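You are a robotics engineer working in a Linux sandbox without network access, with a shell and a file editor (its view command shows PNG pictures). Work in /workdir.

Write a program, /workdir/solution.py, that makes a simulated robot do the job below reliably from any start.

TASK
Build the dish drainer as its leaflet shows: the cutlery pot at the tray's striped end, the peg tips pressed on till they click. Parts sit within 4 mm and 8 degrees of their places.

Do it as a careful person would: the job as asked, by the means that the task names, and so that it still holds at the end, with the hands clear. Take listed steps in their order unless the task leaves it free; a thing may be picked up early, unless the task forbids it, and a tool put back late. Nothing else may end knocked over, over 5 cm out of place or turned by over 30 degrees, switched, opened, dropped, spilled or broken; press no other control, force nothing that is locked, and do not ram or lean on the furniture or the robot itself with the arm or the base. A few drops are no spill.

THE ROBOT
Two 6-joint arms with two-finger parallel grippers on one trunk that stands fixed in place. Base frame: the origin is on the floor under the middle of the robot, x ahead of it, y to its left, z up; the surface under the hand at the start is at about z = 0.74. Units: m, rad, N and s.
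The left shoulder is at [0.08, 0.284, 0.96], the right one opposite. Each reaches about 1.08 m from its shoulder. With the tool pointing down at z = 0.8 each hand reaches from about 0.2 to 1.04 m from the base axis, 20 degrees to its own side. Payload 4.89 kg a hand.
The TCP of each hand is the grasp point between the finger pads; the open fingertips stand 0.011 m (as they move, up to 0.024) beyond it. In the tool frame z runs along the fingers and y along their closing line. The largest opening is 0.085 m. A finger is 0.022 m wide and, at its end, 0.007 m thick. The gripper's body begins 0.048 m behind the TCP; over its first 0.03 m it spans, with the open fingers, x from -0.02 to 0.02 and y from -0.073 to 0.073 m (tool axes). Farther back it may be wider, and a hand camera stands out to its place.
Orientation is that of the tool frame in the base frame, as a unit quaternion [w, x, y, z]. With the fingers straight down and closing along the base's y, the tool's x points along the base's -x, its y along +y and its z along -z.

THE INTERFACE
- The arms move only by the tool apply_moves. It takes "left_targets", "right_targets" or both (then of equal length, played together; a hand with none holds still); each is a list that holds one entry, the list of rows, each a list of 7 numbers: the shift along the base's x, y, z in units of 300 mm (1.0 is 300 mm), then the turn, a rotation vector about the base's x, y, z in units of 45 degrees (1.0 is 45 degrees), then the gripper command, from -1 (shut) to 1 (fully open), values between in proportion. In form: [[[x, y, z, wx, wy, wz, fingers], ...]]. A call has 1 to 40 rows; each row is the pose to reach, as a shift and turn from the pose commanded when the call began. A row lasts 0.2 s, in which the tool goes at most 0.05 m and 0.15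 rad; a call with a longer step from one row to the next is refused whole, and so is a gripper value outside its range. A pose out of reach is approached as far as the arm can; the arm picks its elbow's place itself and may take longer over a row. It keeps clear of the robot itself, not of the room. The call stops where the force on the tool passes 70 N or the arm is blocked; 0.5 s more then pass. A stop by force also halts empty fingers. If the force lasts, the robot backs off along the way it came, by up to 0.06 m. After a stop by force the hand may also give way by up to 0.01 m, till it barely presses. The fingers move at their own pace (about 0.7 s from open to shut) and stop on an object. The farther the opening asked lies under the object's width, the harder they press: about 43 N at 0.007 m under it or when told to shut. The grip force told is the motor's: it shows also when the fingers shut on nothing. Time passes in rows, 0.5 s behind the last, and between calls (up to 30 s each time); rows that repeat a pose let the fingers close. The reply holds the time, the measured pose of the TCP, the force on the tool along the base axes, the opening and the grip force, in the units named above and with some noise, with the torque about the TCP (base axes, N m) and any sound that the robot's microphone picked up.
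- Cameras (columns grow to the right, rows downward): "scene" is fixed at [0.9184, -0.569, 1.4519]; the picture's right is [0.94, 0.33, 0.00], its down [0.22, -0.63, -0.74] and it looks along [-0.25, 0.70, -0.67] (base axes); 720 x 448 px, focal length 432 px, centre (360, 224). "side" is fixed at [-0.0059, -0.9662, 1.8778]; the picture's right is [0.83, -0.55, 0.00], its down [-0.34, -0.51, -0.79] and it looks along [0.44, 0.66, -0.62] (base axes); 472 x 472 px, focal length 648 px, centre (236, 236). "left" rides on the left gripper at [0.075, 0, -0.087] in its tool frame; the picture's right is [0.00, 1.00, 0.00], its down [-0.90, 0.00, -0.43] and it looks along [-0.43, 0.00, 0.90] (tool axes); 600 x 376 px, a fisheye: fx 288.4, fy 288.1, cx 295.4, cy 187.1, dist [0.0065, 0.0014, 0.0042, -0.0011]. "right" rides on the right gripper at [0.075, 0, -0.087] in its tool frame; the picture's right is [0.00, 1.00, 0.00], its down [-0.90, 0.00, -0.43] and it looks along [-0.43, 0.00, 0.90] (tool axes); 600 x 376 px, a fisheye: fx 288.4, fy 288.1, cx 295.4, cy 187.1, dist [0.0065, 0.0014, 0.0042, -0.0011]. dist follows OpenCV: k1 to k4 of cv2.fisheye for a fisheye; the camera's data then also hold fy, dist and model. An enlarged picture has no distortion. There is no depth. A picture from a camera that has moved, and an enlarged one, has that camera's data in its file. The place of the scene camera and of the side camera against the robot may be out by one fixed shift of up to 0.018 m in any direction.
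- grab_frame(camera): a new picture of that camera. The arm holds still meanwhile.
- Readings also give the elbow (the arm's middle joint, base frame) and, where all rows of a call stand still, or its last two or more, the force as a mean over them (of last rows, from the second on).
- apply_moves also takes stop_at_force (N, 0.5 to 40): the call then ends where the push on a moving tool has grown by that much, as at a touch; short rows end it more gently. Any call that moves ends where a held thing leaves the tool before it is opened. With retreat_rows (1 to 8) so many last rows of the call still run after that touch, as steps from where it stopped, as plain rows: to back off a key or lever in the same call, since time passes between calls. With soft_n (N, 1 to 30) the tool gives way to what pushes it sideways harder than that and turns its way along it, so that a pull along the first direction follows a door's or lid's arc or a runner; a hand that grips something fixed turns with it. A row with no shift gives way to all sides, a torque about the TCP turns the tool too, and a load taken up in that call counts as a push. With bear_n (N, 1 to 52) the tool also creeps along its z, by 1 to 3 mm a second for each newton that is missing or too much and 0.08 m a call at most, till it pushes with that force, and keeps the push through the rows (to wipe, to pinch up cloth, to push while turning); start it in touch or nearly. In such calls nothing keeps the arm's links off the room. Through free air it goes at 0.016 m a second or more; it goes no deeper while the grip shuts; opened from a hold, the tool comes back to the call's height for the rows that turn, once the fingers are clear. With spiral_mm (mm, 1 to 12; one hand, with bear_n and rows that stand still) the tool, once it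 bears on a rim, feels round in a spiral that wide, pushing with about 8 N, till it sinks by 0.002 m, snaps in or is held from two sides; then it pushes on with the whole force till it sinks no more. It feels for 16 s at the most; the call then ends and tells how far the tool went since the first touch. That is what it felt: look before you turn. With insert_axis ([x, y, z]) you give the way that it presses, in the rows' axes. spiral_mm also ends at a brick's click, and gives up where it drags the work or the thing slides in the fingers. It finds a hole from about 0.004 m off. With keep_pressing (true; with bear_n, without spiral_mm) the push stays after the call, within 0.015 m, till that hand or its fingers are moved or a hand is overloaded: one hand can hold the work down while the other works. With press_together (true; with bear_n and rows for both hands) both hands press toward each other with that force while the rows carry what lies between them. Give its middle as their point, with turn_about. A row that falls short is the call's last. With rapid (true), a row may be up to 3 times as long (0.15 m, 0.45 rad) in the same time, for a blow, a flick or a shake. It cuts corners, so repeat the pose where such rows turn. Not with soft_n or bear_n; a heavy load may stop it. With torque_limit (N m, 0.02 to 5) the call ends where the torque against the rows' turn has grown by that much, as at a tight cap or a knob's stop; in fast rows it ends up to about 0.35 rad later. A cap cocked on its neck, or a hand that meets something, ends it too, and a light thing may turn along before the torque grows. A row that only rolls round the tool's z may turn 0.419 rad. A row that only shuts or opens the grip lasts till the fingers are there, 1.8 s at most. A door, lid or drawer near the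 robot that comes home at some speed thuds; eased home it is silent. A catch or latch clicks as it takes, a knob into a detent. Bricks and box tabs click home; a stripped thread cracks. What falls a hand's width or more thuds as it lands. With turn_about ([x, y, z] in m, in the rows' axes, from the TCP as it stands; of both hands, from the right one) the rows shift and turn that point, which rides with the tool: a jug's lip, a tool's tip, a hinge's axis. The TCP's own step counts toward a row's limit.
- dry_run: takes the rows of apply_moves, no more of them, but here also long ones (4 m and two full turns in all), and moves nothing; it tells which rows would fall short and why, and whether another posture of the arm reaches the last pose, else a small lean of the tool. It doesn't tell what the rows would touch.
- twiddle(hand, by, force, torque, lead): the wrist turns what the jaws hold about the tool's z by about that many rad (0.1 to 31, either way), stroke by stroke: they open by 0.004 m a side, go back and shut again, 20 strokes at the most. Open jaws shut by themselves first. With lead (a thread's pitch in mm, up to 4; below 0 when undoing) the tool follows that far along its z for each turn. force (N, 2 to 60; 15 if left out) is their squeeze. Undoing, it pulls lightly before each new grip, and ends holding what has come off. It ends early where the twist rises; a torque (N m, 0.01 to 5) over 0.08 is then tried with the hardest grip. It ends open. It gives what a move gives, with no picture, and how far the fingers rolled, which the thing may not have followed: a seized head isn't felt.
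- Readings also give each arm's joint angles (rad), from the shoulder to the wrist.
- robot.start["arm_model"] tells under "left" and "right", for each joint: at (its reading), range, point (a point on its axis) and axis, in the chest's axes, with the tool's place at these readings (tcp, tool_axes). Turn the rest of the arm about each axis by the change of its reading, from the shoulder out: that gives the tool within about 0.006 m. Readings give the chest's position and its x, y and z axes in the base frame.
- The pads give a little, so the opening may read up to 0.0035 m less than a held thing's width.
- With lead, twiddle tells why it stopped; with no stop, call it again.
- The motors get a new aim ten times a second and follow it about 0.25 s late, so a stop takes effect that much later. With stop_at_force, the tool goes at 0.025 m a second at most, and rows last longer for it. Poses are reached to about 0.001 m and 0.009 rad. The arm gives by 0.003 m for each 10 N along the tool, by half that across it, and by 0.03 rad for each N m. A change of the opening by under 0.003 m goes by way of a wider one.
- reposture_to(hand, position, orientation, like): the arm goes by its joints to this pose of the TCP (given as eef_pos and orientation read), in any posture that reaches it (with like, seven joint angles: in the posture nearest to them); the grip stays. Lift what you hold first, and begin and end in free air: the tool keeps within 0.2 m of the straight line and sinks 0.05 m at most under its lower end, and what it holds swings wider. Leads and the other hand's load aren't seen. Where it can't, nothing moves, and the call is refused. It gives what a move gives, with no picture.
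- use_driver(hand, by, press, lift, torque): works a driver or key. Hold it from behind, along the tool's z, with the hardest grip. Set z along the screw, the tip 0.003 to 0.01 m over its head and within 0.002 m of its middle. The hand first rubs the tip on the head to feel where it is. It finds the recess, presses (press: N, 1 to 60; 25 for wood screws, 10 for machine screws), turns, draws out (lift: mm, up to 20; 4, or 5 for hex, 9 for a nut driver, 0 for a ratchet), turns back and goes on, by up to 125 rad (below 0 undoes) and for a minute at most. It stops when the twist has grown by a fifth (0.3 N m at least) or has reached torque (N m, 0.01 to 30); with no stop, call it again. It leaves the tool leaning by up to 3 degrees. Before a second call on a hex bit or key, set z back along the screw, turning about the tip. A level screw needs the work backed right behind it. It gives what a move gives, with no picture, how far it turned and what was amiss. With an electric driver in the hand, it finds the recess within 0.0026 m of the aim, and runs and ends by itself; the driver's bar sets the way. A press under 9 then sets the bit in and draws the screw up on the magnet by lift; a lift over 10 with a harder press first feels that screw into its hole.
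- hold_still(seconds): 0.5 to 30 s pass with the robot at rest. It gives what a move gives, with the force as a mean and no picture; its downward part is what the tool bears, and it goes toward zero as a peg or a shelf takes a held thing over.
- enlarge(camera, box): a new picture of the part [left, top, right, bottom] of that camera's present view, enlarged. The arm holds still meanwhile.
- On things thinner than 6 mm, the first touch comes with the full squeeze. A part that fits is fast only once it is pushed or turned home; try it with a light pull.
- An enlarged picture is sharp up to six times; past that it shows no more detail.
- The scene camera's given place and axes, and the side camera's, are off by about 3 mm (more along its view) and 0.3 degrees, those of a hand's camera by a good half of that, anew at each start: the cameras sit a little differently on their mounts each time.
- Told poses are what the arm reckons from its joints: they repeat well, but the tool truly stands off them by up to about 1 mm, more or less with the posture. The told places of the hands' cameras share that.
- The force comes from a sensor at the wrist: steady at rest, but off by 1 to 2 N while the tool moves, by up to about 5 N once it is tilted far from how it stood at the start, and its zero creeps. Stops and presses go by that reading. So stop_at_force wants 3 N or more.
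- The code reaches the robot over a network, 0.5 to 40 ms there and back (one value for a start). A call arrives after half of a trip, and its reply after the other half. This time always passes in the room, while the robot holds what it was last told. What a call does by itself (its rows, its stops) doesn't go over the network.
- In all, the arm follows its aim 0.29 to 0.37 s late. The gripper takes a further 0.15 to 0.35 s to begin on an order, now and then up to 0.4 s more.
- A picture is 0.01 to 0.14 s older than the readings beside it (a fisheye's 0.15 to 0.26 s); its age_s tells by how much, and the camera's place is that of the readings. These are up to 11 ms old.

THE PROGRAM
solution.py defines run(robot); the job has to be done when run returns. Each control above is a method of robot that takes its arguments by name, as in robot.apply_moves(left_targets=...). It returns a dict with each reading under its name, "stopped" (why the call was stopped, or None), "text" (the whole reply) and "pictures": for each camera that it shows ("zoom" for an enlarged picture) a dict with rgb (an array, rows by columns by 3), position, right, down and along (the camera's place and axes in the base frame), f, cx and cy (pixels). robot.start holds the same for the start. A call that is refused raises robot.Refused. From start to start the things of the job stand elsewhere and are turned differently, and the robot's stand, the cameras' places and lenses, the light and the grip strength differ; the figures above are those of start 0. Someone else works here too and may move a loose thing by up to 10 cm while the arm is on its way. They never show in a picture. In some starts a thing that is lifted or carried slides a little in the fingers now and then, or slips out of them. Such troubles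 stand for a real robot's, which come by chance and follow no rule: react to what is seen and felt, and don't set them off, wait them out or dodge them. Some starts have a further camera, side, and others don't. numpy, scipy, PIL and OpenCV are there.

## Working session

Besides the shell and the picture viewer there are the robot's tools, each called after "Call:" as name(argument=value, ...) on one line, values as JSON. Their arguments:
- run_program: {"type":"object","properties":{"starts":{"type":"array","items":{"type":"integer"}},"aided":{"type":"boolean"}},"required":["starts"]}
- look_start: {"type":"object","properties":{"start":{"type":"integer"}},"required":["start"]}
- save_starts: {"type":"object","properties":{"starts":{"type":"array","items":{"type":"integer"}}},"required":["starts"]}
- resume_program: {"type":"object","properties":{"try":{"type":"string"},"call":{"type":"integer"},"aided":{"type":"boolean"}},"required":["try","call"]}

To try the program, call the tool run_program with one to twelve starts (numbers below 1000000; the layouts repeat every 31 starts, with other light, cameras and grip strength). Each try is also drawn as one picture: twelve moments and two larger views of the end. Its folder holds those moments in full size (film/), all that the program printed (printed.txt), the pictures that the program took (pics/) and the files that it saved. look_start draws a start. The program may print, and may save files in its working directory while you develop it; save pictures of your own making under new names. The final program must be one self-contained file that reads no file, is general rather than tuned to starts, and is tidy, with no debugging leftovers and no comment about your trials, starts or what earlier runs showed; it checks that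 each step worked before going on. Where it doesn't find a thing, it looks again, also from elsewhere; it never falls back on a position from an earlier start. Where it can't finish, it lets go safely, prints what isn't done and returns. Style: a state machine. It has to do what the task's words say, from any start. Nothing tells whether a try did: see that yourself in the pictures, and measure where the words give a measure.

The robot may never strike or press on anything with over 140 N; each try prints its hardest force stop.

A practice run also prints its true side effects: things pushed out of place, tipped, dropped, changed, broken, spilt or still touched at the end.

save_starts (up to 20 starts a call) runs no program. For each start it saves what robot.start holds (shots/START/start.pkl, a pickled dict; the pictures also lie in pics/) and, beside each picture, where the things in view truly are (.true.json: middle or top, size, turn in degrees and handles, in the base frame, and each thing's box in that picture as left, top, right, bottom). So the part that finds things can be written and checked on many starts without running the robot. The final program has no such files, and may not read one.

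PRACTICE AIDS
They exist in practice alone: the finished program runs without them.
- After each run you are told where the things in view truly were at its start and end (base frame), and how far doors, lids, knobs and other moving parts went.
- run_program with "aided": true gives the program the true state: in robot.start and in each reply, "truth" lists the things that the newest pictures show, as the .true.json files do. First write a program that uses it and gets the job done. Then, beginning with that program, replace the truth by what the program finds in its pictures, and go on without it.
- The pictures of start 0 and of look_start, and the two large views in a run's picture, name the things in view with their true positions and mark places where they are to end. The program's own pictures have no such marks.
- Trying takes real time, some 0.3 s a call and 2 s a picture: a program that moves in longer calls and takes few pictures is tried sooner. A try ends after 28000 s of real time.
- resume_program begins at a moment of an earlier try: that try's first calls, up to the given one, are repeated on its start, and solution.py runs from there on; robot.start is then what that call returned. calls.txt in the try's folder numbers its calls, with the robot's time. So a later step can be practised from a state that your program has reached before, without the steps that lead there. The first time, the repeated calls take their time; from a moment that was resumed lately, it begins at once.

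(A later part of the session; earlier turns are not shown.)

```bash
cd /workdir && cat src/50_room.py
```

```text
# ------------------------------------------------------------------------- the room and the plans

Plan = namedtuple("Plan", "cost hand part grip pick hold goal")
STANDOFF, PINCH, HOVER, EASY_REACH = 50 * MM, 8 * MM, 4 * MM, 0.84
COSTLY = 25
SKEWS = (0, -15, 15, -25, 25, -32, 32)
PITCHES = (0, -10, 10, -20, 20, -30, 30, -38, 38, -45, 45, -52, 52)


def gap(shape, frame, cloud, enough=0.03):
    """How far a shape in this frame stays from a cloud of points, up to a distance that is enough."""
    local = apply(inv(frame), cloud)
    local = local[(abs(local - shape.centre) < shape.size / 2 + enough).all(1)]
    return min(enough, box_distance(local, shape.boxes).min()) if len(local) else enough


def closing_lines(part, grip):
    """The directions, all about level, along which the fingers can shut on a grip of a part."""
    if grip.axis is None:
        spine = part.frame[:3, 2]
        level = unit(np.cross(spine, Z if abs(spine[2]) < 0.98 else X))
        lines = Rotation.from_rotvec(np.outer(np.arange(24) * 15 * DEG, spine)).apply(level)
        return lines[abs(lines[:, 2]) < 0.2]
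    line = rotate(part.frame, grip.axis)
    return [line, -line] if abs(line[2]) < 0.72 else []


def repeats(part, tools):
    """How often a part has been tried from about each of these tool frames."""
    return sum(norm((tools - tried) * (1, 1, 1, 30), axis=(-2, -1)) < 0.45 for tried in part.tried_picks)


def crowding(room):
    """The cost of having only so much room round the hand."""
    return np.inf if room < 1.2 * MM else 4 * ramp(room, 9 * MM, 2 * MM) ** 2 + 5 * ramp(room, 2 * MM, 1.2 * MM)


class Room:
    """The table, the wall at its left end and the things on it."""

    def __init__(self):
        self.level, self.wall, self.front = 0.74, 0.52, None
        self.bodies, self.lost = [], []

    def group(self, body):
        return [body] + [rider for rider in self.bodies + self.lost if rider.base is body]

    def move(self, body, motion):
        for member in self.group(body):
            member.frame = motion @ member.frame

    def lower_to_table(self, body):
        self.move(body, pose((self.level - body.skin[:, 2].min()) * Z))

    def lose(self, body):
        body.base = None
        for member in self.group(body):
            self.bodies.remove(member)
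            self.lost.append(member)

    def regain(self, body, frame):
        self.move(body, frame @ inv(body.frame))
        for member in self.group(body):
            self.lost.remove(member)
            self.bodies.append(member)

    def taken(self, body):
        """Whether a body would reach into one of the known ones."""
        return any(min(other.distance(body.skin).min(), body.distance(other.skin).min()) < -5 * MM
                   for other in self.bodies if other.shape is not LEAFLET)

    def places(self, near=None):
        """Points all over the table, or only those near a point."""
        places = grid(np.array([self.front + 0.42, self.wall - 0.62, self.level]), 0.42, 0.62, 4 * MM)
        return places if near is None else places[norm((places - near)[:, :2], axis=1) < 0.25]

    def all(self, shape):
        return [body for body in self.bodies if body.shape is shape]

    def cloud(self, *ignored):
        return np.vstack([np.zeros((0, 3)), *(body.skin for body in self.bodies + self.lost if body not in ignored)])

    def relief(self, *ignored):
        """A function that tells the height of the table, or of what stands on it, under points."""
        def cells(points):
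            return np.clip(points[..., :2] / MM + (0.5, 800.5), 0, 1599).astype(np.int32)
        heights = np.full((1600, 1600), self.level, np.float32)
        boxes = [box for body in self.bodies if body not in ignored
                 for box in apply(body.frame, body.shape.corners).reshape(-1, 8, 3)]
        for box in sorted(boxes, key=lambda box: box[:, 2].max()):
            cv2.fillConvexPoly(heights, cv2.convexHull(cells(box)), box[:, 2].max())
        return lambda points: heights.T[tuple(np.moveaxis(cells(points), -1, 0))]

    def leeway(self, body):
        """How far a body may be off from where it was seen."""
        if body.base:
            loosely = body.base.shape is BLOCK or body.shape is DIVIDER
            return IN_SOCKET if loosely else IN_HOLE if body.shape.slender else IN_SEAT
        return ON_TABLE if body.frame[2, 2] > 0.9995 and body.frame[2, 3] < self.level + 2.5 * MM else TUMBLED

    def hand_gap(self, shape, tool, cloud):
        """The room that a hand has at a tool frame and on its way there along the fingers."""
        wall = self.wall - apply(tool, shape.skin)[:, 1].max()
        return min(wall, *(gap(shape, tool @ pose(-back * Z), cloud, 0.01) for back in (0, 0.02, STANDOFF)))

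    def reachable(self, hand, shape, tools, lift):
        """Whether a hand gets to each of the tool frames, back from it and up from it."""
        fine = apply(tools, shape.corners)[..., 2].min(1) > self.level + 1 * MM
        for nearby in (tools, tools @ pose(-STANDOFF * Z), shifted(tools, lift * Z)):
            posture = hand.posture(nearby)
            fine &= posture.possible & (posture.leftmost < self.wall)
        return fine

    def picks(self, part, grip, rough, relief):
        """Tool frames for a grip of a part, how each then holds it, and their costs.

        Rough ones also meet the part askew or off its middle; it squares itself as the fingers shut.
        """
        skews, pitches = np.array(list(itertools.product(SKEWS if rough else [0], PITCHES))).T * DEG
        leans = pose(turn=np.outer(pitches, Y)) @ pose((PINCH - fingertip(grip.width)) * Z)
        tools = centred = squared = np.zeros((0, 4, 4))
        costs = np.zeros(0)
        for line, play in itertools.product(closing_lines(part, grip), (0, 0.5, 1, 1) if rough else [0]):
            down = unit(line * line[2] - Z)
            upright = axes_pose(apply(part.frame, grip.centre), np.cross(line, down), line, down)
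            aside, ahead, twist = DICE.uniform(-play, play, (3, len(leans)))
            on_pads = leans @ pose(np.outer(ahead, 6 * MM * X))
            askew = upright @ pose(turn=np.outer(skews, X) + np.outer(twist, 12 * DEG * Z)) @ on_pads
            tools = np.concatenate([tools, askew @ pose(np.outer(aside, 5 * MM * Y))])
            centred, squared = np.concatenate([centred, askew]), np.concatenate([squared, upright @ on_pads])
            costs = np.r_[costs, grip.cost + 20 * abs(skews) + 6 * abs(pitches) + 2 * play]
        fingertips = np.vstack([hand_shape(width).corners for width in (grip.width, grip.opening)])
        fingertips = apply(tools, fingertips[fingertips[:, 2] > 0])
        rise = np.maximum(0, (relief(fingertips) - fingertips[..., 2]).max(1) + 1.5 * MM)
        costs[rise > 13 * MM] = np.inf
        rise = pose(np.outer(rise, Z)) if len(rise) else np.eye(4)
        pad = np.array([(x, grip.width / 2 - 1.5 * MM, fingertip(grip.width) - back)
                        for x in span(8.5 * MM, 8.5 * MM) for back in (0.5 * MM, PINCH)])
        for side in (-1, 1):
            touches = apply(inv(part.frame) @ rise @ centred, pad * (1, side, 1)) - part.shape.centre
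            short = (abs(touches) - part.shape.size / 2).max(2).min(1)
            costs += np.maximum(0, short) / min(0.02 * part.shape.size.min(), 0.5 * MM)
        return rise @ tools, inv(rise @ squared) @ part.frame, costs

    def plan(self, hands, part, goals, rough=False, lift=0.03, limit=COSTLY):
        """The cheapest way for one of the hands to take a part to one of the goal frames, if any."""
        around_pick, around_goal, relief = self.cloud(part), self.cloud(*self.group(part)), self.relief(part)
        bulk = part.shape.skin * (Z if part.shape.round else 1)
        goals, likes = (np.array(column) for column in zip(*itertools.product(goals, part.shape.symmetries)))
        ends, best = goals @ inv(likes), None
        for (rank, hand), grip in itertools.product(enumerate(hands), part.shape.grips):
            if 3 * rank + grip.cost > limit:
                continue
            shape, shutting = hand_shape(grip.opening), hand_shape(grip.width + 3 * MM)
            picks, holds, costs = self.picks(part, grip, rough, relief)
            costs += 3 * rank + 2.5 * repeats(part, picks) + 0.15 * abs(hand.posture(picks).roll)
            costs[~self.reachable(hand, shape, picks, 0.03)] = np.inf
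            for i in np.argsort(costs):
                if costs[i] > limit:
                    break
                cost = costs[i] + crowding(self.hand_gap(shape, picks[i], around_pick))
                if cost > limit or min(gap(shape, picks[i], part.skin), gap(shutting, inv(holds[i]), bulk),
                                       gap(shutting, picks[i], around_pick)) < 0.5 * MM:
                    continue
                places = ends @ inv(holds[i])
                totals = cost + 0.15 * abs(hand.posture(places).roll) + 3 * angle(places[:, :3, 2], -Z)
                totals[~self.reachable(hand, shutting, places, lift)] = np.inf
                for k in np.argsort(totals):
                    if totals[k] > limit:
                        break
                    total = totals[k] + crowding(self.hand_gap(shape, places[k], around_goal))
                    if total < limit:
                        best = Plan(total, hand, part, grip, picks[i], holds[i] @ likes[k], goals[k])
                        limit = total - 0.1
        return best

    def on_free_spot(self, part, hand, rests):
        """The frames in which a part is just over a free spot, in one of these ways and at any heading."""
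        turns = pose(self.free_spot(part, hand) + HOVER * Z, np.outer(np.arange(12) * 30 * DEG, Z))
        return np.concatenate([turns @ part.shape.set_down(rest) for rest in rests])

    def relay(self, hands, part, seat, easy):
        """A plan to lay a part down, upright for choice, so that it goes easily to its seat from there."""
        now, best, limit = part.frame, None, COSTLY
        for rest in part.shape.safe_rests:
            handy, onward = [], 3.5 if rest is part.shape.rests[0] else easy - 0.5
            for goal in self.on_free_spot(part, hands[0], [rest]) if limit > 2 else []:
                part.frame = shifted(goal, -HOVER * Z)
                if self.plan(hands, part, seat.goals, lift=seat.entry + 0.03, limit=onward):
                    handy.append(goal)
            part.frame = now
            plan = handy and self.plan(hands, part, handy, rough=True, limit=limit)
            if plan:
                best, limit = plan, plan.cost - 9
        return best

    def turn_over(self, hands, part):
        """A plan to lay a part down in the open, as nearly upright as it can be in one go."""
        for rest in sorted(part.shape.safe_rests + part.shape.brinks, key=lambda rest: -rest[2, 2]):
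            goals = [goal for goal in self.on_free_spot(part, hands[0], [rest]) if gap(part.shape, goal, part.skin) > 0
                     or all(norm(turn_between(part.frame @ like, goal)) > 50 * DEG for like in part.shape.symmetries)]
            plan = goals and self.plan(hands, part, goals, rough=True)
            if plan:
                return plan
        return None

    def drag(self, hand, part):
        """A plan to slide or topple a hemmed-in divider into the open, under the shut fingers."""
        cloud, relief, shape = self.cloud(part), self.relief(part), hand_shape(0)
        now, heights = gap(part.shape, part.frame, cloud), part.skin[:, 2]
        if part.shape is not DIVIDER or part.base or now > 0.015:
            return None

        def gain(way):
            points = apply(way, part.centre + 0.8 * (part.skin - part.centre))
            buried = np.maximum(0, relief(points) - points[..., 2] - 2 * MM).mean(1)
            return (gap(part.shape, way[-1] @ part.frame, cloud) - now - 0.1 * norm(way[-1, :3, 3])
                    - 30 * (buried.max() - buried[0]) + DICE.uniform(0, 2 * MM * len(part.tried_picks)))

        ways = [pose(np.outer(np.linspace(0, 1, 12), shift)) for shift in grid(np.zeros(3), 0.14, 0.14, 0.01)]
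        gains = [gain(way) for way in ways]
        flat = abs(part.frame[2, 1]) > 0.8
        top = part.centre + 2 * MM * Z if flat else part.skin[heights > heights.max() - 5 * MM].mean(0)
        touches = [pose(top, heading * Z) @ downward(0 * Z, pitch * DEG) @ pose(-fingertip(0) * Z)
                   for pitch in (0, 15, -15, 30, -30) for heading in sorted(span(np.pi, 15 * DEG), key=abs)]
        touches = [tool for tool in touches if not repeats(part, tool) and self.hand_gap(shape, tool, cloud) > 2 * MM]
        for way in (ways[i] for i in np.argsort(gains)[::-1] if gains[i] > 3 * MM):
            for tool in touches:
                if (self.reachable(hand, shape, way @ tool, 0.03).all()
                        and all(self.hand_gap(shape, step, cloud) > 2 * MM for step in way @ tool)):
                    return Plan(0, hand, part, Grip(None, None, 0, 0, 0), tool, None, way[-1] @ part.frame)
        return None

    def can_place(self, hand, goal, lift):
        """Whether a hand can bring its load, as it holds it, to a goal frame."""
        shape, tool = hand_shape(round(min(hand.width + FINGER_ROOM * MM, WIDE_OPEN), 3)), goal @ inv(hand.hold)
        posture = hand.posture(shifted(tool, np.outer([0, lift], Z)), spare=0)
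        return posture.possible.all() and self.hand_gap(shape, tool, self.cloud(hand.load)) > -2 * MM

    def unloading(self, hand):
        """A frame on a free spot in which a hand can put down its load as it holds it."""
        part = hand.load
        goals = self.on_free_spot(part, hand, part.shape.safe_rests)
        goals = goals[self.reachable(hand, hand.shape, goals @ inv(hand.hold), 0.03)]
        as_it_hangs = self.on_free_spot(part, hand, [part.frame])[0]
        return min(goals, key=lambda goal: norm(turn_between(part.frame, goal)), default=as_it_hangs)

    def clearance(self, hand):
        """A function that tells how much room a hand and its load have at a tool frame."""
        cloud, moving, corners = self.cloud(hand.load), hand.bodies, hand.corners
        return lambda tool: min(apply(tool, corners)[:, 2].min() - self.level,
                                *(gap(body.shape, tool @ body.frame, cloud) for body in moving))

    def route(self, hand, goal):
        """The lowest free way for a hand and its load: up, across and down to the goal."""
        start, sweep, room_at, corners = hand.tool, hand.sweep(goal), self.clearance(hand), hand.corners

        def drawn_in(tools):
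            tools = tools.copy()
            from_ends = np.minimum(*(norm(tools[:, :3, 3] - end[:3, 3], axis=1) for end in (start, goal)))
            for _ in range(3):
                posture = hand.posture(tools)
                leftmost = np.maximum(posture.leftmost, apply(tools, corners)[..., 1].max(1))
                tools[:, 1, 3] -= np.maximum(0, leftmost + 0.02 - self.wall) * ramp(from_ends, 0.01, 0.12)
                tools[:, :3, 3] -= posture.outward * np.maximum(0, posture.stretch - FULL_STRETCH)[:, None]
            return tools

        at_start, at_goal = (min(room_at(end), 5 * MM) - 2 * MM for end in (start, goal))
        for level in sweep[:, 2, 3].min() + np.arange(0, 0.4, 0.015):
            across = sweep.copy()
            across[:, 2, 3] = np.maximum(across[:, 2, 3], level)
            up, across, down = (drawn_in(leg) for leg in (in_steps([start, across[0]], 0.03), across,
                                                          in_steps([across[-1], across[-1], goal], 0.03)))
            if (all(room_at(tool) > 0.02 for tool in in_steps([across[0], *across], 0.022))
                    and all(room_at(tool) > at_start for tool in up) and all(room_at(tool) > at_goal for tool in down)):
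                return [*up, *across, *down]
        raise Setback("the %s hand has no free way" % hand.name)

    def viewpoint(self, hand, tool, points):
        """The free tool frame near this one, and not under it, that shows most of the points."""
        offsets = np.array(list(itertools.product(span(0.08, 0.02), span(0.08, 0.02), np.arange(0, 0.13, 0.015))))
        tools, room_at = shifted(tool, offsets), self.clearance(hand)
        posture = hand.posture(tools)
        merit = np.array([hand.sees(frame, points).mean() for frame in tools]) - norm(offsets * (2, 2, 1), axis=1)
        if hand.load and hand.load.shape.round:
            foot = apply(hand.hold, 6 * MM * np.array([X, Y, -X, -Y]))
            behind = foot + unit(foot - hand.mount[:3, 3])
            for body in self.bodies:
                if body.base and body.shape.colour == hand.load.shape.colour:
                    merit -= [0.2 * body.hides(apply(frame, behind), apply(frame, hand.mount[:3, 3]), 2 * MM).mean()
                              for frame in tools]
        for i in np.argsort(-merit):
            if posture.possible[i] and posture.leftmost[i] < self.wall and room_at(tools[i]) > 8 * MM:
                return tools[i]
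        return tool

    def lookout(self, hand, point, offset, marks):
        """The free tool frame that faces a point from near this offset from it, and shows the marks."""
        wanted = np.r_[point[:2], self.level] + offset
        places = grid(wanted, 0.42, 0.42, 0.03)
        places = places[np.argsort(norm(places - wanted, axis=1))]
        tools = downward(places, np.clip(np.arctan2(point[0] - places[:, 0], offset[2]) - 0.2, 0, 0.7))
        posture, room_at = hand.posture(tools), self.clearance(hand)

        def cost(tool):
            hidden = np.any([body.hides(marks, apply(tool, hand.mount[:3, 3]), 0) for body in self.bodies], 0)
            return norm(tool[:3, 3] - wanted) + 0.25 * np.sum(hidden | ~hand.sees(tool, marks)) / max(len(marks), 1)

        tools = tools[posture.possible & (posture.leftmost < self.wall - 0.02)]
        free = list(itertools.islice((tool for tool in tools if room_at(tool) > 0.025), 100))
        if not free:
            raise Setback("the %s hand finds no place to look from" % hand.name)
        return min(free, key=cost)

    def free_spot(self, part, hand):
        """A place on the table, handy for a hand, where a part can lie turned any way."""
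        cloud, radius = self.cloud(part)[::3, :2], norm(part.shape.size) / 2
        spots = np.array([(x, y, self.level) for x in np.arange(self.front + 0.08, 0.9, 0.02)
                          for y in np.arange(-0.26, self.wall - 0.19, 0.02)])
        space = np.array([norm(cloud - spot[:2], axis=1).min() for spot in spots]) - radius
        far = np.maximum(0, norm((spots - SHOULDER * (1, hand.side, 1))[:, :2], axis=1) - 0.75)
        return spots[np.argmin(far + 0.1 * norm(spots - part.centre, axis=1) - 3 * np.minimum(space, 0.04))]

    def tray_shift(self, tray, places, hemmed_in):
        """The free shift of the tray that best brings each hand's places within its easy reach.

        As far as that reach allows, it also makes room beside parts that are hemmed in.
        """
        cloud = self.cloud(*self.group(tray), *hemmed_in)
        shifts = np.array([(x, y, 0) for x in np.arange(-0.36, 0.041, 0.02) for y in span(0.2, 0.01)])
        costs = 0.15 * norm(shifts, axis=1) + 0.015 * (norm(shifts, axis=1) > MM)
        for hand in {hand for hand, _ in places}:
            points = np.array([place for worker, place in places if worker is hand])
            reach = norm((points + shifts[:, None] - SHOULDER * (1, hand.side, 1))[..., :2], axis=2)
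            costs += np.maximum(0, reach.max(1) - EASY_REACH)
        for part in hemmed_in:
            def apart(share):
                middles = apply(inv(tray.frame), part.centre - share * shifts)
                return (abs(middles) - TRAY.size / 2)[:, :2].max(1)
            costs -= 0.7 * np.minimum(apart(1), 0.14)
            costs[(apart(0) < 0) | (apart(0.1) < apart(0))] = np.inf
        corners, now = apply(tray.frame, TRAY.corners), gap(TRAY, tray.frame, cloud) - 1 * MM
        for shift in shifts[np.argsort(costs)[:np.isfinite(costs).sum()]]:
            if norm(shift) < MM:
                break
            way = in_steps([tray.frame, shifted(tray.frame, shift)], 0.015)
            if (corners[:, 0].min() + shift[0] > self.front + 0.01 and gap(TRAY, way[-1], cloud) > min(now, 0.028)
                    and all(gap(TRAY, frame, cloud) > min(now, 0.015) for frame in way)):
                return shift
        return None
```

```bash
cd /workdir && cat src/60_finding.py src/90_debug.py
```

```text
# ------------------------------------------------------------------------------ finding things

RECOGNISED, CERTAIN = 0.6, 0.85
FAR_TO_NEAR = (6 * MM, 3 * MM, 1.5 * MM, 1 * MM)


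def table_edge(views, start, along, outward):
    """The first point, going outward from the start, on a long straight edge of the table, or None."""
    edge = Shape("table edge")
    edge.line(-along / MM, along / MM, Z, Z, 5)
    edge.box((-1, 1), (-1, 1), (-3, -1))
    places = start + np.outer(np.arange(0, 0.42, 2 * MM), outward)
    scores = edge_scores(views, Body(edge, np.eye(4)), pose(places), 2 * MM)
    first = np.argmax(scores > 0.72 * scores.max())
    return places[first + scores[first:first + 4].argmax()] if scores.max() > 0.3 else None


def find_surroundings(room, views):
    """Find the wall, the table's front edge and the leaflets. Tell whether the first two showed."""
    wall = table_edge(views, np.array([0.76, 0.48, room.level]), 0.3 * X, Y)
    front = table_edge(views, np.array([0.6, 0.05, room.level]), 0.45 * Y, -X)
    if wall is None or front is None:
        return False
    room.wall, room.front = wall[1], front[0]
    board = Body(LEAFLET, np.eye(4))
    places = grid(np.array([room.front + 0.62, -0.2, room.level]), 0.1, 0.6, 0.012)
    frames = np.vstack([pose(places, turn * Z) for turn in span(12 * DEG, 3 * DEG)])
    scores = edge_scores([view for view in views if view.eye[0] > 0.45], board, frames, 9 * MM)
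    while scores.max() > 0.35:
        frame = frames[scores.argmax()]
        room.bodies.append(board.moved(frame))
        scores[abs(frames[:, 1, 3] - frame[1, 3]) < LEAFLET.size[1]] = 0
    return True


def settled(relief, body, motions):
    """The motions, each with the tilt and the rise by which a body comes to rest on the relief."""
    low, high = body.skin.min(0), body.skin.max(0)
    inset = np.minimum((high - low) / 2, 5 * MM) * (1, 1, 0)
    sole = box_points(np.array([low + inset, np.r_[high[:2], low[2]] - inset]), 8 * MM)
    sole = np.unique(sole, axis=0)
    pitch, roll = (Y, X) if (high - low) @ (X - Y) > 0 else (X, Y)
    slopes = np.arcsin(np.minimum(np.array([5, 10, 16, 24, 32, 42, 54, 66]) * MM / max(high - low), 0.9))
    tilts = [0 * Z, *np.outer(np.r_[slopes, -slopes], pitch), *np.outer([0.2, -0.2, 0.45, -0.45], roll)]
    tilts = np.array([turned(np.eye(4), tilt, sole.mean(0)) for tilt in tilts])
    rested = []
    for chunk in np.array_split(motions, len(motions) // 2000 + 1):
        soles = (apply(chunk, apply(tilt, sole)) for tilt in tilts)
        rises = np.array([(relief(points) - points[..., 2]).max(1) for points in soles])
        best = (rises + 1.5 * MM * (np.arange(len(tilts)) > 0)[:, None]).argmin(0)
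        rested.append(pose(np.outer(np.choose(best, rises), Z)) @ chunk @ tilts[best])
    return np.concatenate(rested)


def merits(views, body, motions, tolerance):
    """For each motion of a body, how well it suits the colours and the edges of the pictures."""
    marks = apply(motions, apply(body.frame, body.shape.coloured))
    colours = 0.4 * colour_at(views, marks, body.shape.colour, [0]) + 0.2 * news_at(views, marks, body.shape.colour)
    return colours.mean(1) + edge_scores(views, body, motions, tolerance)


def best_motions(views, body, motions, count):
    """The motions of most merit, all unlike and not too many to one place."""
    if not len(motions):
        return []
    scores, ends, chosen = merits(views, body, motions, 3.2 * MM), apply(motions, body.skin[[0, -1]]), []
    while len(chosen) < count and scores.max() > 0.45:
        best = scores.argmax()
        chosen.append(motions[best])
        scores[norm(ends - ends[best], axis=2).max(1) < 14 * MM] = 0
        scores[norm((ends - ends[best]).mean(1), axis=1) < 0.05] *= 0.94
    return chosen


def colour_round(views, shape, centres):
    """How much of a part's colour shows just beyond its reach from each centre."""
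    ring = rotate(pose(turn=np.outer(np.arange(8) * 45 * DEG, Z)), 0.65 * norm(shape.size) * X)
    return colour_at(views, centres[:, None] + ring, shape.colour, [0]).mean(1)


def standing_frames(room, views, shape, places):
    """Likely frames of a part that stands upright on the table."""
    body = Body(shape, np.eye(4))
    return best_motions(views, body, coloured_motions(views, body, places, [0], room.bodies), 10)


def lying_frames(room, views, shape, places):
    """Likely frames of a part that lies on any of its faces, on the table or on other things."""
    frames, relief = [], room.relief()
    for body in (Body(shape, rest) for rest in shape.rests):
        motions = coloured_motions(views, body, places, np.arange(0, 0.06, 0.012), room.bodies)
        if len(motions):
            frames += [motion @ body.frame for motion in best_motions(views, body, settled(relief, body, motions), 24)]
    return frames


def coloured_spots(room, views, shape, places):
    """The free points over these places at which several views show a patch of a part's colour."""
    spots = np.vstack([places[::3] + height * Z for height in np.arange(0, 0.15, 5 * MM)])
    spots = spots[colour_at(views, spots, shape.colour, [0], 0) > 0.6]
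    spots = spots[sum(news_at([view], spots, shape.colour) for view in views) > 1.3]
    spots = spots[colour_round(views, shape, spots) < 0.55]
    for other in room.bodies:
        spots = spots[other.distance(spots) > 0.04 * (other.shape is LEAFLET)]
    return spots


def propped_frames(room, views, shape, places):
    """Likely frames of a part that leans or hangs at any angle, by a random search that closes in."""
    spots, frames = coloured_spots(room, views, shape, places), []
    for body in [Body(shape, rest) for rest in shape.rests if len(spots)]:
        def ranked(motions, tolerance):
            lowest = apply(motions @ body.frame, shape.corners)[..., 2].min(1)
            merit = sum(merits([view], body, motions, tolerance) for view in views)
            return motions[np.argsort(2 * ramp(room.level - lowest, tolerance, 0.03) - merit)]

        pool = (pose(DICE.choice(spots, 80000), np.outer(DICE.uniform(-np.pi, np.pi, 80000), Z))
                @ pose(turn=DICE.normal(0, 0.7, (80000, 3)) * (1, 1, 0)) @ pose(-body.centre))
        pool = ranked(pool, 7 * MM)[:3000]
        for _ in range(6):
            near = norm(apply(pool - pool[0], body.centre[None])[:, 0], axis=1) < 0.04
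            motions, pool = pool[near], pool[~near | near.all()]
            for spread in (6 * MM, 5 * MM, 4 * MM, 3 * MM, 2 * MM):
                shifts, turns = DICE.normal(0, spread / 2, (2, 3000, 3))
                jolts = pose(body.centre + shifts, 4 * turns / norm(shape.size)) @ pose(-body.centre)
                motions = ranked(DICE.choice(motions[:60], 3000) @ jolts, spread)
            frames += list(motions[[0, 20]] @ body.frame)
    return frames


def sightings(room, views, body, frames, loose):
    """The frames near these, the likeliest first, in which a lost body shows with all that rides on it."""
    seen = []
    for frame in frames:
        found = best_fit(views, room.group(body), [frame @ inv(body.frame)], loose, room.bodies,
                         reaches=(6 * MM, 3 * MM, 2 * MM))
        there = body.moved(found.motion)
        news = news_at(views, apply(there.frame, body.shape.coloured), body.shape.colour).mean()
        trust = found.share + 0.3 * (news - room.taken(there))
        if min(found.share, trust) > RECOGNISED and not there.doubles(room.bodies):
            seen.append((trust - 8 / found.seen, there.frame))
    return [frame for _, frame in sorted(seen, key=lambda sighting: -sighting[0])]


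def look_alikes(body):
    """The motions that turn a loose part, where it lies, into ways of lying that look much the same."""
    frames = [body.frame @ body.shape.flip(axis) for axis in (X, Y, Z) if len(body.shape.rests) > 1]
    if body.shape is TIP:
        ways = [(0, 0), (180, 0), *((90, heading) for heading in range(0, 360, 30))]
        frames += [pose(body.centre, heading * DEG * Z) @ pose(turn=tilt * DEG * Y) @ pose(-TIP.centre)
                   for tilt, heading in ways]
    return [frame @ inv(body.frame) for frame in [body.frame, *frames]]


def beyond_doubt(views, bodies, motion, others):
    """Whether edges and colour show the bodies after a motion, granting each view a small error."""
    others = [other for other in others if other not in bodies]
    bodies = [body.moved(motion) for body in bodies]
    fits = [fit([view], bodies, BETWEEN_VIEWS, others, reaches=(1.5 * MM, 1 * MM)) for view in views]
    body = bodies[0]
    if body.doubles(others):
        return False
    whole = sum(len(outline(body, view.eye)[0]) for view in views)
    share = sum(found.share * found.seen for found in fits) / max(sum(found.seen for found in fits) + 5, whole / 5)
    colour = colour_at(views, apply(body.frame, body.shape.coloured), body.shape.colour, [0]).mean()
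    return share + 0.25 * max(0, colour - colour_round(views, body.shape, body.centre[None])[0]) > CERTAIN


def track(room, views, bodies, loose, axes=None):
    """Fit bodies that are about where they were. Return the fit, or None if they do not show."""
    axes = pose(bodies[0].centre) if axes is None else axes
    shape, frame, half_turn = bodies[0].shape, bodies[0].frame, []
    if (shape is RAIL and loose is ON_TABLE) or (shape is TIP and (loose is ON_TABLE or loose is TUMBLED)):
        half_turn = [frame @ shape.flip(Z if shape is RAIL else X) @ inv(frame)]
    found = best_fit(views, bodies, [np.eye(4), *half_turn], loose, room.bodies, axes=axes,
                     reaches=(2 * MM, 1.5 * MM, 1 * MM))
    nudges = [size * loose * way for way in np.eye(6) if loose @ way > (2 * DEG if way[3:].any() else 3 * MM)
              for size in (-0.5, 0.5, -1, 1, -2, 2)]
    for good_enough, tries in ((0.92, [np.zeros(6)]), (0.75, nudges)):
        if found.share < good_enough:
            starts = [axes @ pose(nudge[:3], nudge[3:]) @ inv(axes) for nudge in tries] + half_turn
            other = best_fit(views, bodies, starts, loose, room.bodies, axes=axes, reaches=FAR_TO_NEAR)
            if other.share > found.share + 0.05 and other.share * other.seen > 0.9 * found.share * found.seen:
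                found = other
    return found if found.share > RECOGNISED else None


def tell_ends(room, views, divider):
    """Turn the frame of a loose divider end for end if its corners show it to lie that way."""
    def misfit(view, corner):
        others = [other for other in room.bodies if other is not divider]
        corner = corner.moved(fit([view], [corner], BETWEEN_VIEWS, others, reaches=(1.5 * MM, 1 * MM)).motion)
        edges = visible_edges(view, [corner], others)
        if len(edges[0]) < 25:
            return np.nan
        offsets, strengths = nearby_edges(view, *edges, 1 * MM)
        return np.where(strengths > 0.4, abs(offsets), 1).min(1).clip(0, 0.6 * MM).mean()

    other_way = divider.frame @ DIVIDER.flip(Y)
    gains = [misfit(view, Body(corner, divider.frame)) - misfit(view, Body(opposite, other_way))
             for view in views for corner, opposite in zip(DIVIDER_CORNERS, DIVIDER_CORNERS[::-1])]
    if np.nansum(gains) > 0.05 * MM:
        divider.frame = other_way


def gone(room, views, body):
    """Whether near pictures show the place where a body was, and not the body."""
    views = [view for view in views if norm(body.centre - view.eye) < 0.42]
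    whole = sum(len(outline(body, view.eye)[0]) for view in views)
    found = fit(views, [body], room.leeway(body), room.bodies, reaches=(5 * MM, 3 * MM, 2 * MM))
    return found.seen > 0.5 * whole and found.share < 0.5
# ======================================================================== DEBUG (dev builds only)
import sys, pickle, time, traceback, builtins, warnings; warnings.filterwarnings("ignore", "Gimbal")
np.set_printoptions(precision=1, suppress=True, linewidth=200)
_LOG = open("log.txt", "w"); _N = [0]; _J = []; _OUT = []
def log(*a): builtins.print(*a, file=_LOG, flush=True)
def print(*a): log("PRINT", *a); _OUT.append(" ".join(map(str, a))[:110])
def _show(f): return "%s r%s" % (f[:3, 3] * 1000, Rotation.from_matrix(f[:3, :3]).as_euler("ZYX") / DEG)
def _overlay(view, bodies, others):
    im = view.lens["rgb"][:, :, ::-1].copy()
    p, a, c = visible_edges(view, bodies, others)
    if len(p):
        o, s = nearby_edges(view, p, a, c, 1 * MM); ok = ((abs(o) < 0.25 * MM + view.pixel_size(p)[:, None]) & (s > 0.4)).any(1)
        for u, v, k in zip(*view.pixels(p), ok): cv2.circle(im, (int(u * 16), int(v * 16)), 12, (255, 0, 0) if k else (0, 0, 255), -1, cv2.LINE_AA, 4)
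    return im
def _pack(bs): return [(b.shape.name, b.frame.copy()) for b in bs]
_vi = View.__init__
def _view_init(self, picture, frame, covers=()):
    _vi(self, picture, frame, covers); _N[0] += 1; self.n = _N[0]
    pickle.dump(({k: (cv2.imencode(".png", v)[1] if k == "rgb" else v) for k, v in picture.items()}, frame, [np.float32(c) for c in covers]), open("v%03d.pkl" % self.n, "wb"))
View.__init__ = _view_init
_track = track; _T = []
def track(room, views, bodies, loose, *a, **k):
    r = _track(room, views, bodies, loose, *a, **k); b = bodies[0]
    _T.append(([v.n for v in views], _pack(bodies), _pack([o for o in room.bodies if o not in bodies]), loose, a, r and tuple(r), _J[0].robot.truth))
    pickle.dump(_T, open("tracks.pkl", "wb"))
    log("   track#%d v%d %s(%d)" % (len(_T) - 1, views[-1].n, b.shape.name, len(bodies)), r and "share %.2f n%d d%s t%s -> %s" % (r.share, r.seen, (b.moved(r.motion).centre - b.centre) * 1000, turn_between(np.eye(4), r.motion) / DEG, _show(r.motion @ b.frame)))
    return r
_sightings = sightings; _S = []
def sightings(room, views, body, frames, loose):
    t = time.time(); r = _sightings(room, views, body, frames, loose)
    _S.append(([v.n for v in views], _pack(room.group(body)), _pack(room.bodies), (room.level, room.wall, room.front), len(views), loose is TUMBLED, r, _J[0].robot.truth)); pickle.dump(_S, open("sightings.pkl", "wb"))
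    log("   find#%d v%d" % (len(_S) - 1, views[-1].n), body.shape.name, len(r), r and _show(r[0]), "%.1fs" % (time.time() - t)); return r
_gone = gone
def gone(room, views, body):
    vs = [view for view in views if norm(body.centre - view.eye) < 0.42]; whole = sum(len(outline(body, view.eye)[0]) for view in vs)
    f = fit(vs, [body], room.leeway(body), room.bodies, reaches=(5 * MM, 3 * MM, 2 * MM)); r = _gone(room, views, body)
    if r or len(views) > 1 or (f.seen > 0.5 * whole and f.share < 0.7): log("   gone v%d" % views[-1].n, body.shape.name, r, "%.2f %d/%d" % (f.share, f.seen, whole))
    return r
_best_fit = best_fit
def best_fit(views, bodies, starts, loose, others=(), **k):
    r = _best_fit(views, bodies, starts, loose, others, **k); who = sys._getframe(1).f_code.co_name
    if who in ("confirm", "locate_load"):
        _T.append(([v.n for v in views], _pack(bodies), _pack([o for o in others if o not in bodies]), loose, (), tuple(r), _J[0].robot.truth)); pickle.dump(_T, open("tracks.pkl", "wb"))
        log("   %s#%d v%d %s starts %d share %.2f n%d" % (who, len(_T) - 1, views[-1].n, bodies[0].shape.name, len(starts), r.share, r.seen), _show(r.motion @ bodies[0].frame))
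    if who == "calibrate": log("   calibrate %.2f" % r.share, _show(r.motion))
    return r
class _Robot:
    def __init__(s, r): s.r = r; s.start = r.start; s.Refused = r.Refused; s.n = 0; s.truth = None; s.t = {}
    def __getattr__(s, name):
        def call(**k):
            t = time.time(); o = getattr(s.r, name)(**k); s.n += 1; s.t[name] = s.t.get(name, 0) + time.time() - t
            if name != "apply_moves": s.truth = o.get("truth")
            if name == "apply_moves":
                h = "left" if "left_targets" in k else "right"
                extra = [l for l in o["text"].split("\n") if not l.startswith(("left_", "right_", "chest", "time", "left joints", "right joints"))]
                log("     c%d t%.0f %s n%d" % (s.n, o["time"], h[0], len(k[h + "_targets"][0])), " ".join("%s=%s" % (a[:6], b) for a, b in k.items() if "targets" not in a and "axis" not in a), np.array(o[h + "_eef_pos"]) * 1000, "F", np.array(o[h + "_ft_force"]), "w%.1f g%.0f" % (o[h + "_grip_width"] * 1000, o[h + "_gripper_force"]), *[e[:200] for e in extra])
            return o
        return call
def _wrap(name):
    f = getattr(Job, name)
    def g(self):
        log(name.upper(), self.part.shape.name if self.part and name != "choose" else ""); t = time.time()
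        r = f(self)
        if FORCE and (self.searches > 4 or (name == "choose" and self.seat.shape is SHORT_PEG)) and name not in ("withdraw", "report"): return self.withdraw
        if name == "choose" and r == self.approach:
            p = self.plan; log("   plan %s %s cost %.1f grip %s tilt %.0f %s %.1fs goal %s" % (self.part.shape.name, p.hand.name, p.cost, p.grip.width and p.grip.centre * 1000, angle(p.pick[:3, 2], -Z) / DEG, self.errand.__name__, time.time() - t, _show(p.goal)))
        if name == "survey": log("   room", self.room.level, self.room.wall, self.room.front, *[_show(b.frame) for b in self.room.all(LEAFLET)])
        if name in ("check",): log("   OFF", _show(inv(self.seat.frame) @ self.part.frame))
        return r
    g.__name__ = name; setattr(Job, name, g)
_names = list(Job.__dict__)
for _n in _names[_names.index("get_ready"):]:
    if not _n.startswith("_"): _wrap(_n)
FORCE = {"pot": [0.3], "tip": [0.4, 0.4], "divider": [1, 0.7]}
_play = Hand.play; _D = {}; _rng = []
def _forced(self, tools, **k):
    n = self.load.shape.name if self.load else None
    if n in FORCE and not k:
        if not _rng: _rng.append(np.random.default_rng(int(abs(sum(self.robot.start["left_eef_pos"])) * 1e5) + int(self.lens["rgb"].mean() * 1000)))
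        if n not in _D: _D[n] = int(_rng[0].integers(5, 30)) if _rng[0].random() < (FORCE[n] or [0]).pop(0) else 10 ** 9
        if _D[n] < len(tools):
            i = _D.pop(n); w = 2 * min(self.width + 0.012, 0.085) / WIDE_OPEN - 1; tools = [*tools[:i + 3], *[tools[min(i + 2, len(tools) - 1)]] * 2]
            rows = [np.r_[(t - self.tool)[:3, 3] / 0.3, turn_between(self.tool, t) / (45 * DEG), -1 if a < i else w].tolist() for a, t in enumerate(tools)]
            self.note(self.robot.apply_moves(**{self.name + "_targets": [rows]})); print("FORCED", n, i)
            return _play(self, [self.tool] * 5)
        _D[n] -= len(tools) - 3
    return _play(self, tools, **k)
Hand.play = _forced
def run(robot):
    t = time.time(); j = Job(_Robot(robot)); _J.append(j)
    try: j.run()
    except Exception: log(traceback.format_exc()); _OUT.append(traceback.format_exc()[-500:])
    builtins.print("\n".join([o[11:80] if o.startswith("Setback") else o[:50] for o in dict.fromkeys(_OUT) if "is built" not in o and "slipped" not in o][:7])); builtins.print("seated", sum(bool(s.part) for s in j.seats), "calls", j.robot.n, "%.0fs" % (time.time() - t), {k[:4]: round(v) for k, v in j.robot.t.items()})
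```

```bash
cd /workdir && sed -n 1,280p src/70_job.py
```

```text
# ------------------------------------------------------------------------------------- the job

PARKING = np.array([0.42, 0.28, 1.36])
ELSEWHERE = np.array([(0, 0, 0), (-0.5, -1, 0), (0.5, 1, 0), (-1, 0.5, 0), (1, -0.5, 0)])
NEAR_LOOKOUTS = np.array([(-0.04, -0.08, 0.22), (0.08, 0, 0.22), (-0.04, 0.08, 0.22)])
WIDE_LOOKOUTS = np.array([(0.07, 0, 0.22), (-0.04, -0.1, 0.22), (0.16, -0.1, 0.22), (0.16, 0.1, 0.22),
                          (-0.04, 0.1, 0.22)])
PATIENCE = 20


class Seat:
    """Where a part belongs, and from how high above that it is guided.

    A mate names the seat of a support, a point of that support, and the part's point that meets it.
    The releases are the heights from which the part slides home by itself.
    """

    def __init__(self, shape, entry, *mates, after=(), releases=(0,)):
        self.shape, self.entry, self.part = shape, entry * MM, None
        self.supports = [seat for seat, _, _ in mates]
        self.theirs, self.own = (np.array([mate[i] for mate in mates]) * MM for i in (1, 2))
        self.before = self.supports + list(after)
        self.releases = np.array(releases) * MM
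        self.tries = self.misses = 0

    @property
    def points(self):
        return np.array([apply(seat.part.frame if seat.part else seat.frame, point)
                         for seat, point in zip(self.supports, self.theirs)])

    @property
    def frame(self):
        points = self.points
        theirs, own = points[-1] - points[0], self.own[-1] - self.own[0]
        turn = np.arctan2(theirs[1], theirs[0]) - np.arctan2(own[1], own[0])
        return pose(points.mean(0), turn * Z) @ pose(-self.own.mean(0))

    @property
    def goals(self):
        return shifted(self.frame, np.outer(self.releases, Z))

    def holds(self, part):
        """Whether a part sits here, well within what the job allows."""
        frame, axes = self.frame, [2] if self.shape.round else [0, 2]
        off = part.centre - apply(frame, self.shape.centre)
        turn = min(max(angle(frame[:3, i], (part.frame @ flip)[:3, i]) for i in axes) for flip in self.shape.flips)
        return norm(off[:2]) < 2.5 * MM and abs(off[2]) < 3 * MM and turn < 5 * DEG


def leaflet_steps(tray):
    """The seats of all parts, in the leaflet's order."""
    base, sides = Seat(TRAY, 0), (-1, 1)
    base.part = tray
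    bearers = [Seat(BEARER, 10, *((base, (BEARER_AT * end, 75 * side, TRAY_FLOOR), (75 * side, 0, 0))
                                  for side in sides)) for end in sides]
    rails = [Seat(RAIL, 16, *((bearer, (RAIL_AT * side, 0, 28), (BEARER_AT * end, 0, 16))
                              for end, bearer in zip(sides, bearers))) for side in sides]
    long_pegs, short_pegs = ([Seat(peg, HOLE_DEPTH, (rail, (x, 0, RAIL_HEIGHT), (0, 0, HOLE_DEPTH)))
                              for x in holes for rail in rails]
                             for peg, holes in ((LONG_PEG, [LONG_HOLE]), (SHORT_PEG, SHORT_HOLES)))
    proud = 125 - HOLE_DEPTH
    pot = Seat(POT, proud, *((peg, (0, 0, 125), (POT_HOLE, RAIL_AT * side, proud))
                             for side, peg in zip(sides, long_pegs)))
    tips = [Seat(TIP, TIP_DEPTH, (peg, (0, 0, 125), (0, 0, TIP_DEPTH)), after=[pot]) for peg in long_pegs]
    divider = Seat(DIVIDER, 85 - POT_FLOOR, *((pot, (25 * side, 0, 85), (25 * side, 0, 85 - POT_FLOOR))
                                              for side in sides), releases=(0, 12, 24))
    return [*bearers, *rails, *long_pegs, pot, *tips, divider, *short_pegs]


class Job:
    """The state machine: each state is a method that returns the next state, or None at the end.

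    get_ready > survey > choose > approach > grasp > carry > insert > check > choose ... > inspect
    > withdraw > report is the plain way. A state whose check fails raises a Setback, which leads
    to recover, or to withdraw once a seat has had too many tries.
    """

    def __init__(self, robot):
        self.robot, self.room = robot, Room()
        self.left, self.right = Hand(robot, "left", 1), Hand(robot, "right", -1)
        self.tray, block = Body(TRAY, np.eye(4)), Body(BLOCK, np.eye(4))
        self.room.lost = [self.tray, block, *(Body(shape, socket, block) for shape, socket in SOCKETS),
                          *(Body(shape, np.eye(4)) for shape in (POT, RAIL, RAIL, BEARER, BEARER, TIP, TIP))]
        self.seats = leaflet_steps(self.tray)
        self.hand, self.seat = self.left, self.seats[0]
        self.part = self.plan = self.errand = self.origin = self.release = None
        self.sighted, self.false_alarms = [], []
        self.setbacks = self.searches = 0

    def run(self):
        state = self.get_ready
        while state:
            try:
                state = state()
            except (Setback, self.robot.Refused) as trouble:
                print("Setback in %s: %s." % (state.__name__, trouble))
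                self.setbacks += 1
                self.seat.tries += 1
                state = (self.recover if self.seat.tries < PATIENCE else
                         self.withdraw if self.seat.tries < PATIENCE + 4 else self.report)

    # ---- moving and looking

    @property
    def elsewhere(self):
        """A level direction that changes with each setback, so that no look is just repeated."""
        return ELSEWHERE[self.setbacks % len(ELSEWHERE)]

    @property
    def empty_seats(self):
        return [seat for seat in self.seats if not seat.part or seat.part in self.room.lost]

    @property
    def ready_seats(self):
        empty = self.empty_seats
        return [seat for seat in empty if seat.tries < PATIENCE and not any(other in empty for other in seat.before)]

    @property
    def top_seats(self):
        """The filled seats on whose parts nothing is built yet."""
        filled = [seat for seat in self.seats if seat.part]
        return [seat for seat in filled if not any(seat in other.supports for other in filled)]

    @property
    def spare_parts(self):
        """The parts that could fill the present seat: first one that is in it, or was last handled."""
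        parts = [part for part in self.room.all(self.seat.shape) if part.base is not self.tray]
        return sorted(parts, key=lambda part: (not self.seat.holds(part), part is not self.part,
                                               norm(part.centre[:2] - (0.3, 0))))

    @property
    def missing(self):
        return next(body for body in self.room.lost if not body.base)

    def hands_for(self, shape):
        return (self.left, self.right) if shape in (TRAY, BEARER, RAIL) else (self.right, self.left)

    def use(self, hand):
        """Make this the working hand, with the other one parked."""
        if self.hand is not hand:
            self.park()
        self.hand = hand

    def park(self):
        self.travel(downward(PARKING * (1, self.hand.side, 1)))

    def travel(self, goal):
        self.hand.follow(*self.room.route(self.hand, goal))

    def look_over_table(self):
        """Views of the whole table, each half of it by its own hand."""
        views = []
        for hand in (self.right, self.left):
            self.use(hand)
            hand.opening = WIDE_OPEN
            for x, pitch in ((0.35, 0), (0.58, 0), (0.8, 15 * DEG)):
                place = np.maximum((x, 0.26, self.room.level + 0.34) + 0.1 * self.elsewhere, 0.35 * X)
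                self.travel(downward(place * (1, hand.side, 1), pitch))
                views.append(hand.view())
        return views

    def look_round(self, point, body=None):
        """Views of a place from all sides, or enlarged ones of a body that may be there."""
        if not self.hand.load:
            self.use(self.left if point[1] > 0.3 else self.right if point[1] < -0.1 else self.hand)
        hand, views = self.hand, []
        marks = apply(body.frame, body.shape.coloured) if body else np.zeros((0, 3))
        for offset in (NEAR_LOOKOUTS if body else WIDE_LOOKOUTS) + 0.03 * self.elsewhere:
            self.travel(self.room.lookout(hand, point, offset, marks))
            if hand.opening < WIDE_OPEN and not hand.load:
                hand.open_to(WIDE_OPEN)
            views.append(hand.view(body and body.skin))
        return views

    def lose(self, body):
        """Give a body up for lost, and break off the present step."""
        self.room.lose(body)
        raise Setback("the %s is not where it should be" % body.shape.name)

    def locate(self, bodies, points):
        """Look at bodies, closely round the points, and bring their frames up to date."""
        room, views = self.room, [self.hand.view(), self.hand.view(points)]
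        base = bodies[0].base or bodies[0]
        steady = [base] + [rider for rider in room.group(base)[1:] if not rider.shape.round and rider is not self.part]
        for group in [steady] + [[body] for body in bodies if body is not base]:
            found = track(room, views, group, room.leeway(group[0]), group[0].frame if group[0].base else None)
            if found:
                room.move(group[0], found.motion)
            elif group[0] in (base, self.part):
                self.lose(group[0])
            else:
                self.review(views, group)
        if base.shape is DIVIDER:
            tell_ends(room, views[1:], base)
        if not self.hand.load:
            self.review(views[:1], [body for body in room.bodies if body is not base and not body.base])

    def refresh(self, views):
        """Follow the tray and the peg block, as far as they show, in case they have been nudged."""
        room = self.room
        for body in room.all(TRAY) + room.all(BLOCK):
            found = track(room, views, [body] + [rider for rider in room.group(body) if rider.shape is RAIL], ON_TABLE)
            if found and found.share > 0.8 and found.seen > 200:
                room.move(body, found.motion)

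    def review(self, views, bodies):
        """Make sure that none of these things has gone from its place."""
        for body in bodies:
            if body.shape is not LEAFLET and body not in self.false_alarms and gone(self.room, views, body):
                self.lose(body)

    def locate_load(self):
        """See how the part sits in the fingers, where it may have slid or swung. Tell whether it shows."""
        room, hand, part = self.room, self.hand, self.part
        pads, views = hand.tool @ pose(0.015 * Z), [hand.view(part.skin)]
        found = track(room, views, [part], IN_HAND, pads)
        if not found:
            turns = [*np.outer(span(90 * DEG, 5 * DEG), Y), *np.outer(span(30 * DEG, 6 * DEG), X)]
            starts = [pads @ pose(slide * Z, turn) @ inv(pads) for slide in (-7 * MM, 0, 7 * MM, 14 * MM) for turn in turns]
            views.append(hand.view())
            found = best_fit(views, [part], starts, SWUNG, room.bodies, axes=pads, reaches=FAR_TO_NEAR)
            if not beyond_doubt(views, [part], found.motion, room.bodies):
                return False
        room.move(part, found.motion)
        hand.carries(part)
        return True

    def take_hold(self):
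        hand, plan = self.hand, self.plan
        self.part.tried_picks.append(plan.pick)
        hand.follow(plan.pick @ pose(-0.03 * Z))
        if not hand.feel_to(plan.pick, 8) and hand.height_over(plan.pick) > 3 * MM:
            raise Setback("the fingers met something at the %s" % self.part.shape.name)
        hand.open_to(0)
        error = abs(hand.width - plan.grip.width)
        if error > 0.5 * plan.grip.width or (error > 4 * MM and self.errand != self.set_aside):
            raise Setback("the fingers did not get the %s" % self.part.shape.name)

    def put_down(self, goal):
        """Set the load down gently on the table, in this frame if its hold allows, and let go of it."""
        room, hand, part = self.room, self.hand, self.part
        self.travel(shifted(goal, 0.03 * Z) @ inv(hand.hold))
        if self.locate_load() and not room.can_place(hand, goal, 0.03):
            goal = room.unloading(hand)
        self.travel(shifted(goal, 0.02 * Z) @ inv(hand.hold))
        hand.feel_to(shifted(goal, -0.012 * Z) @ inv(hand.hold), 4, step=2 * MM)
        hand.let_go(5 if abs(hand.tool[2, 1]) > 0.6 else FINGER_ROOM)
        part.frame = part.shape.fallen(goal)
        room.lower_to_table(part)

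    def tray_plan(self, *hemmed_in):
        """A plan to slide the tray to a better place, if there is one."""
        places = [(self.hands_for(seat.shape)[0], seat.frame[:3, 3]) for seat in self.empty_seats]
        shift = self.room.tray_shift(self.tray, places, hemmed_in)
        return shift is not None and self.room.plan(self.hands_for(TRAY), self.tray, [shifted(self.tray.frame, shift)])

    def errands(self):
        """What could be done next, the best first: each a plan, if there is one, and its state."""
        room, seat = self.room, self.seat
        hands, lift = self.hands_for(seat.shape), seat.entry + 0.03
        easy = 12 if seat.shape.slender else 4 if seat.shape is TIP else 9
        if seat.shape in (BEARER, LONG_PEG) and seat.tries < 5:
            yield self.tray_plan(), self.draw_tray
        for _, parts in itertools.groupby(self.spare_parts, lambda part: room.leeway(part) is TUMBLED):
            parts = list(parts)
            for part in parts:
                yield room.plan(hands, part, seat.goals, lift=lift, limit=easy), self.carry
            for part in parts:
                drag = room.drag(hands[0], part)
                if seat.tries % 3:
                    yield drag, self.drag_out
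                yield room.relay(hands, part, seat, easy), self.set_aside
                yield room.plan(hands, part, seat.goals, lift=lift), self.carry
                yield room.turn_over(hands, part), self.set_aside
                yield self.tray_plan(part), self.draw_tray
                yield drag, self.drag_out

    # ---- states

    def get_ready(self):
```

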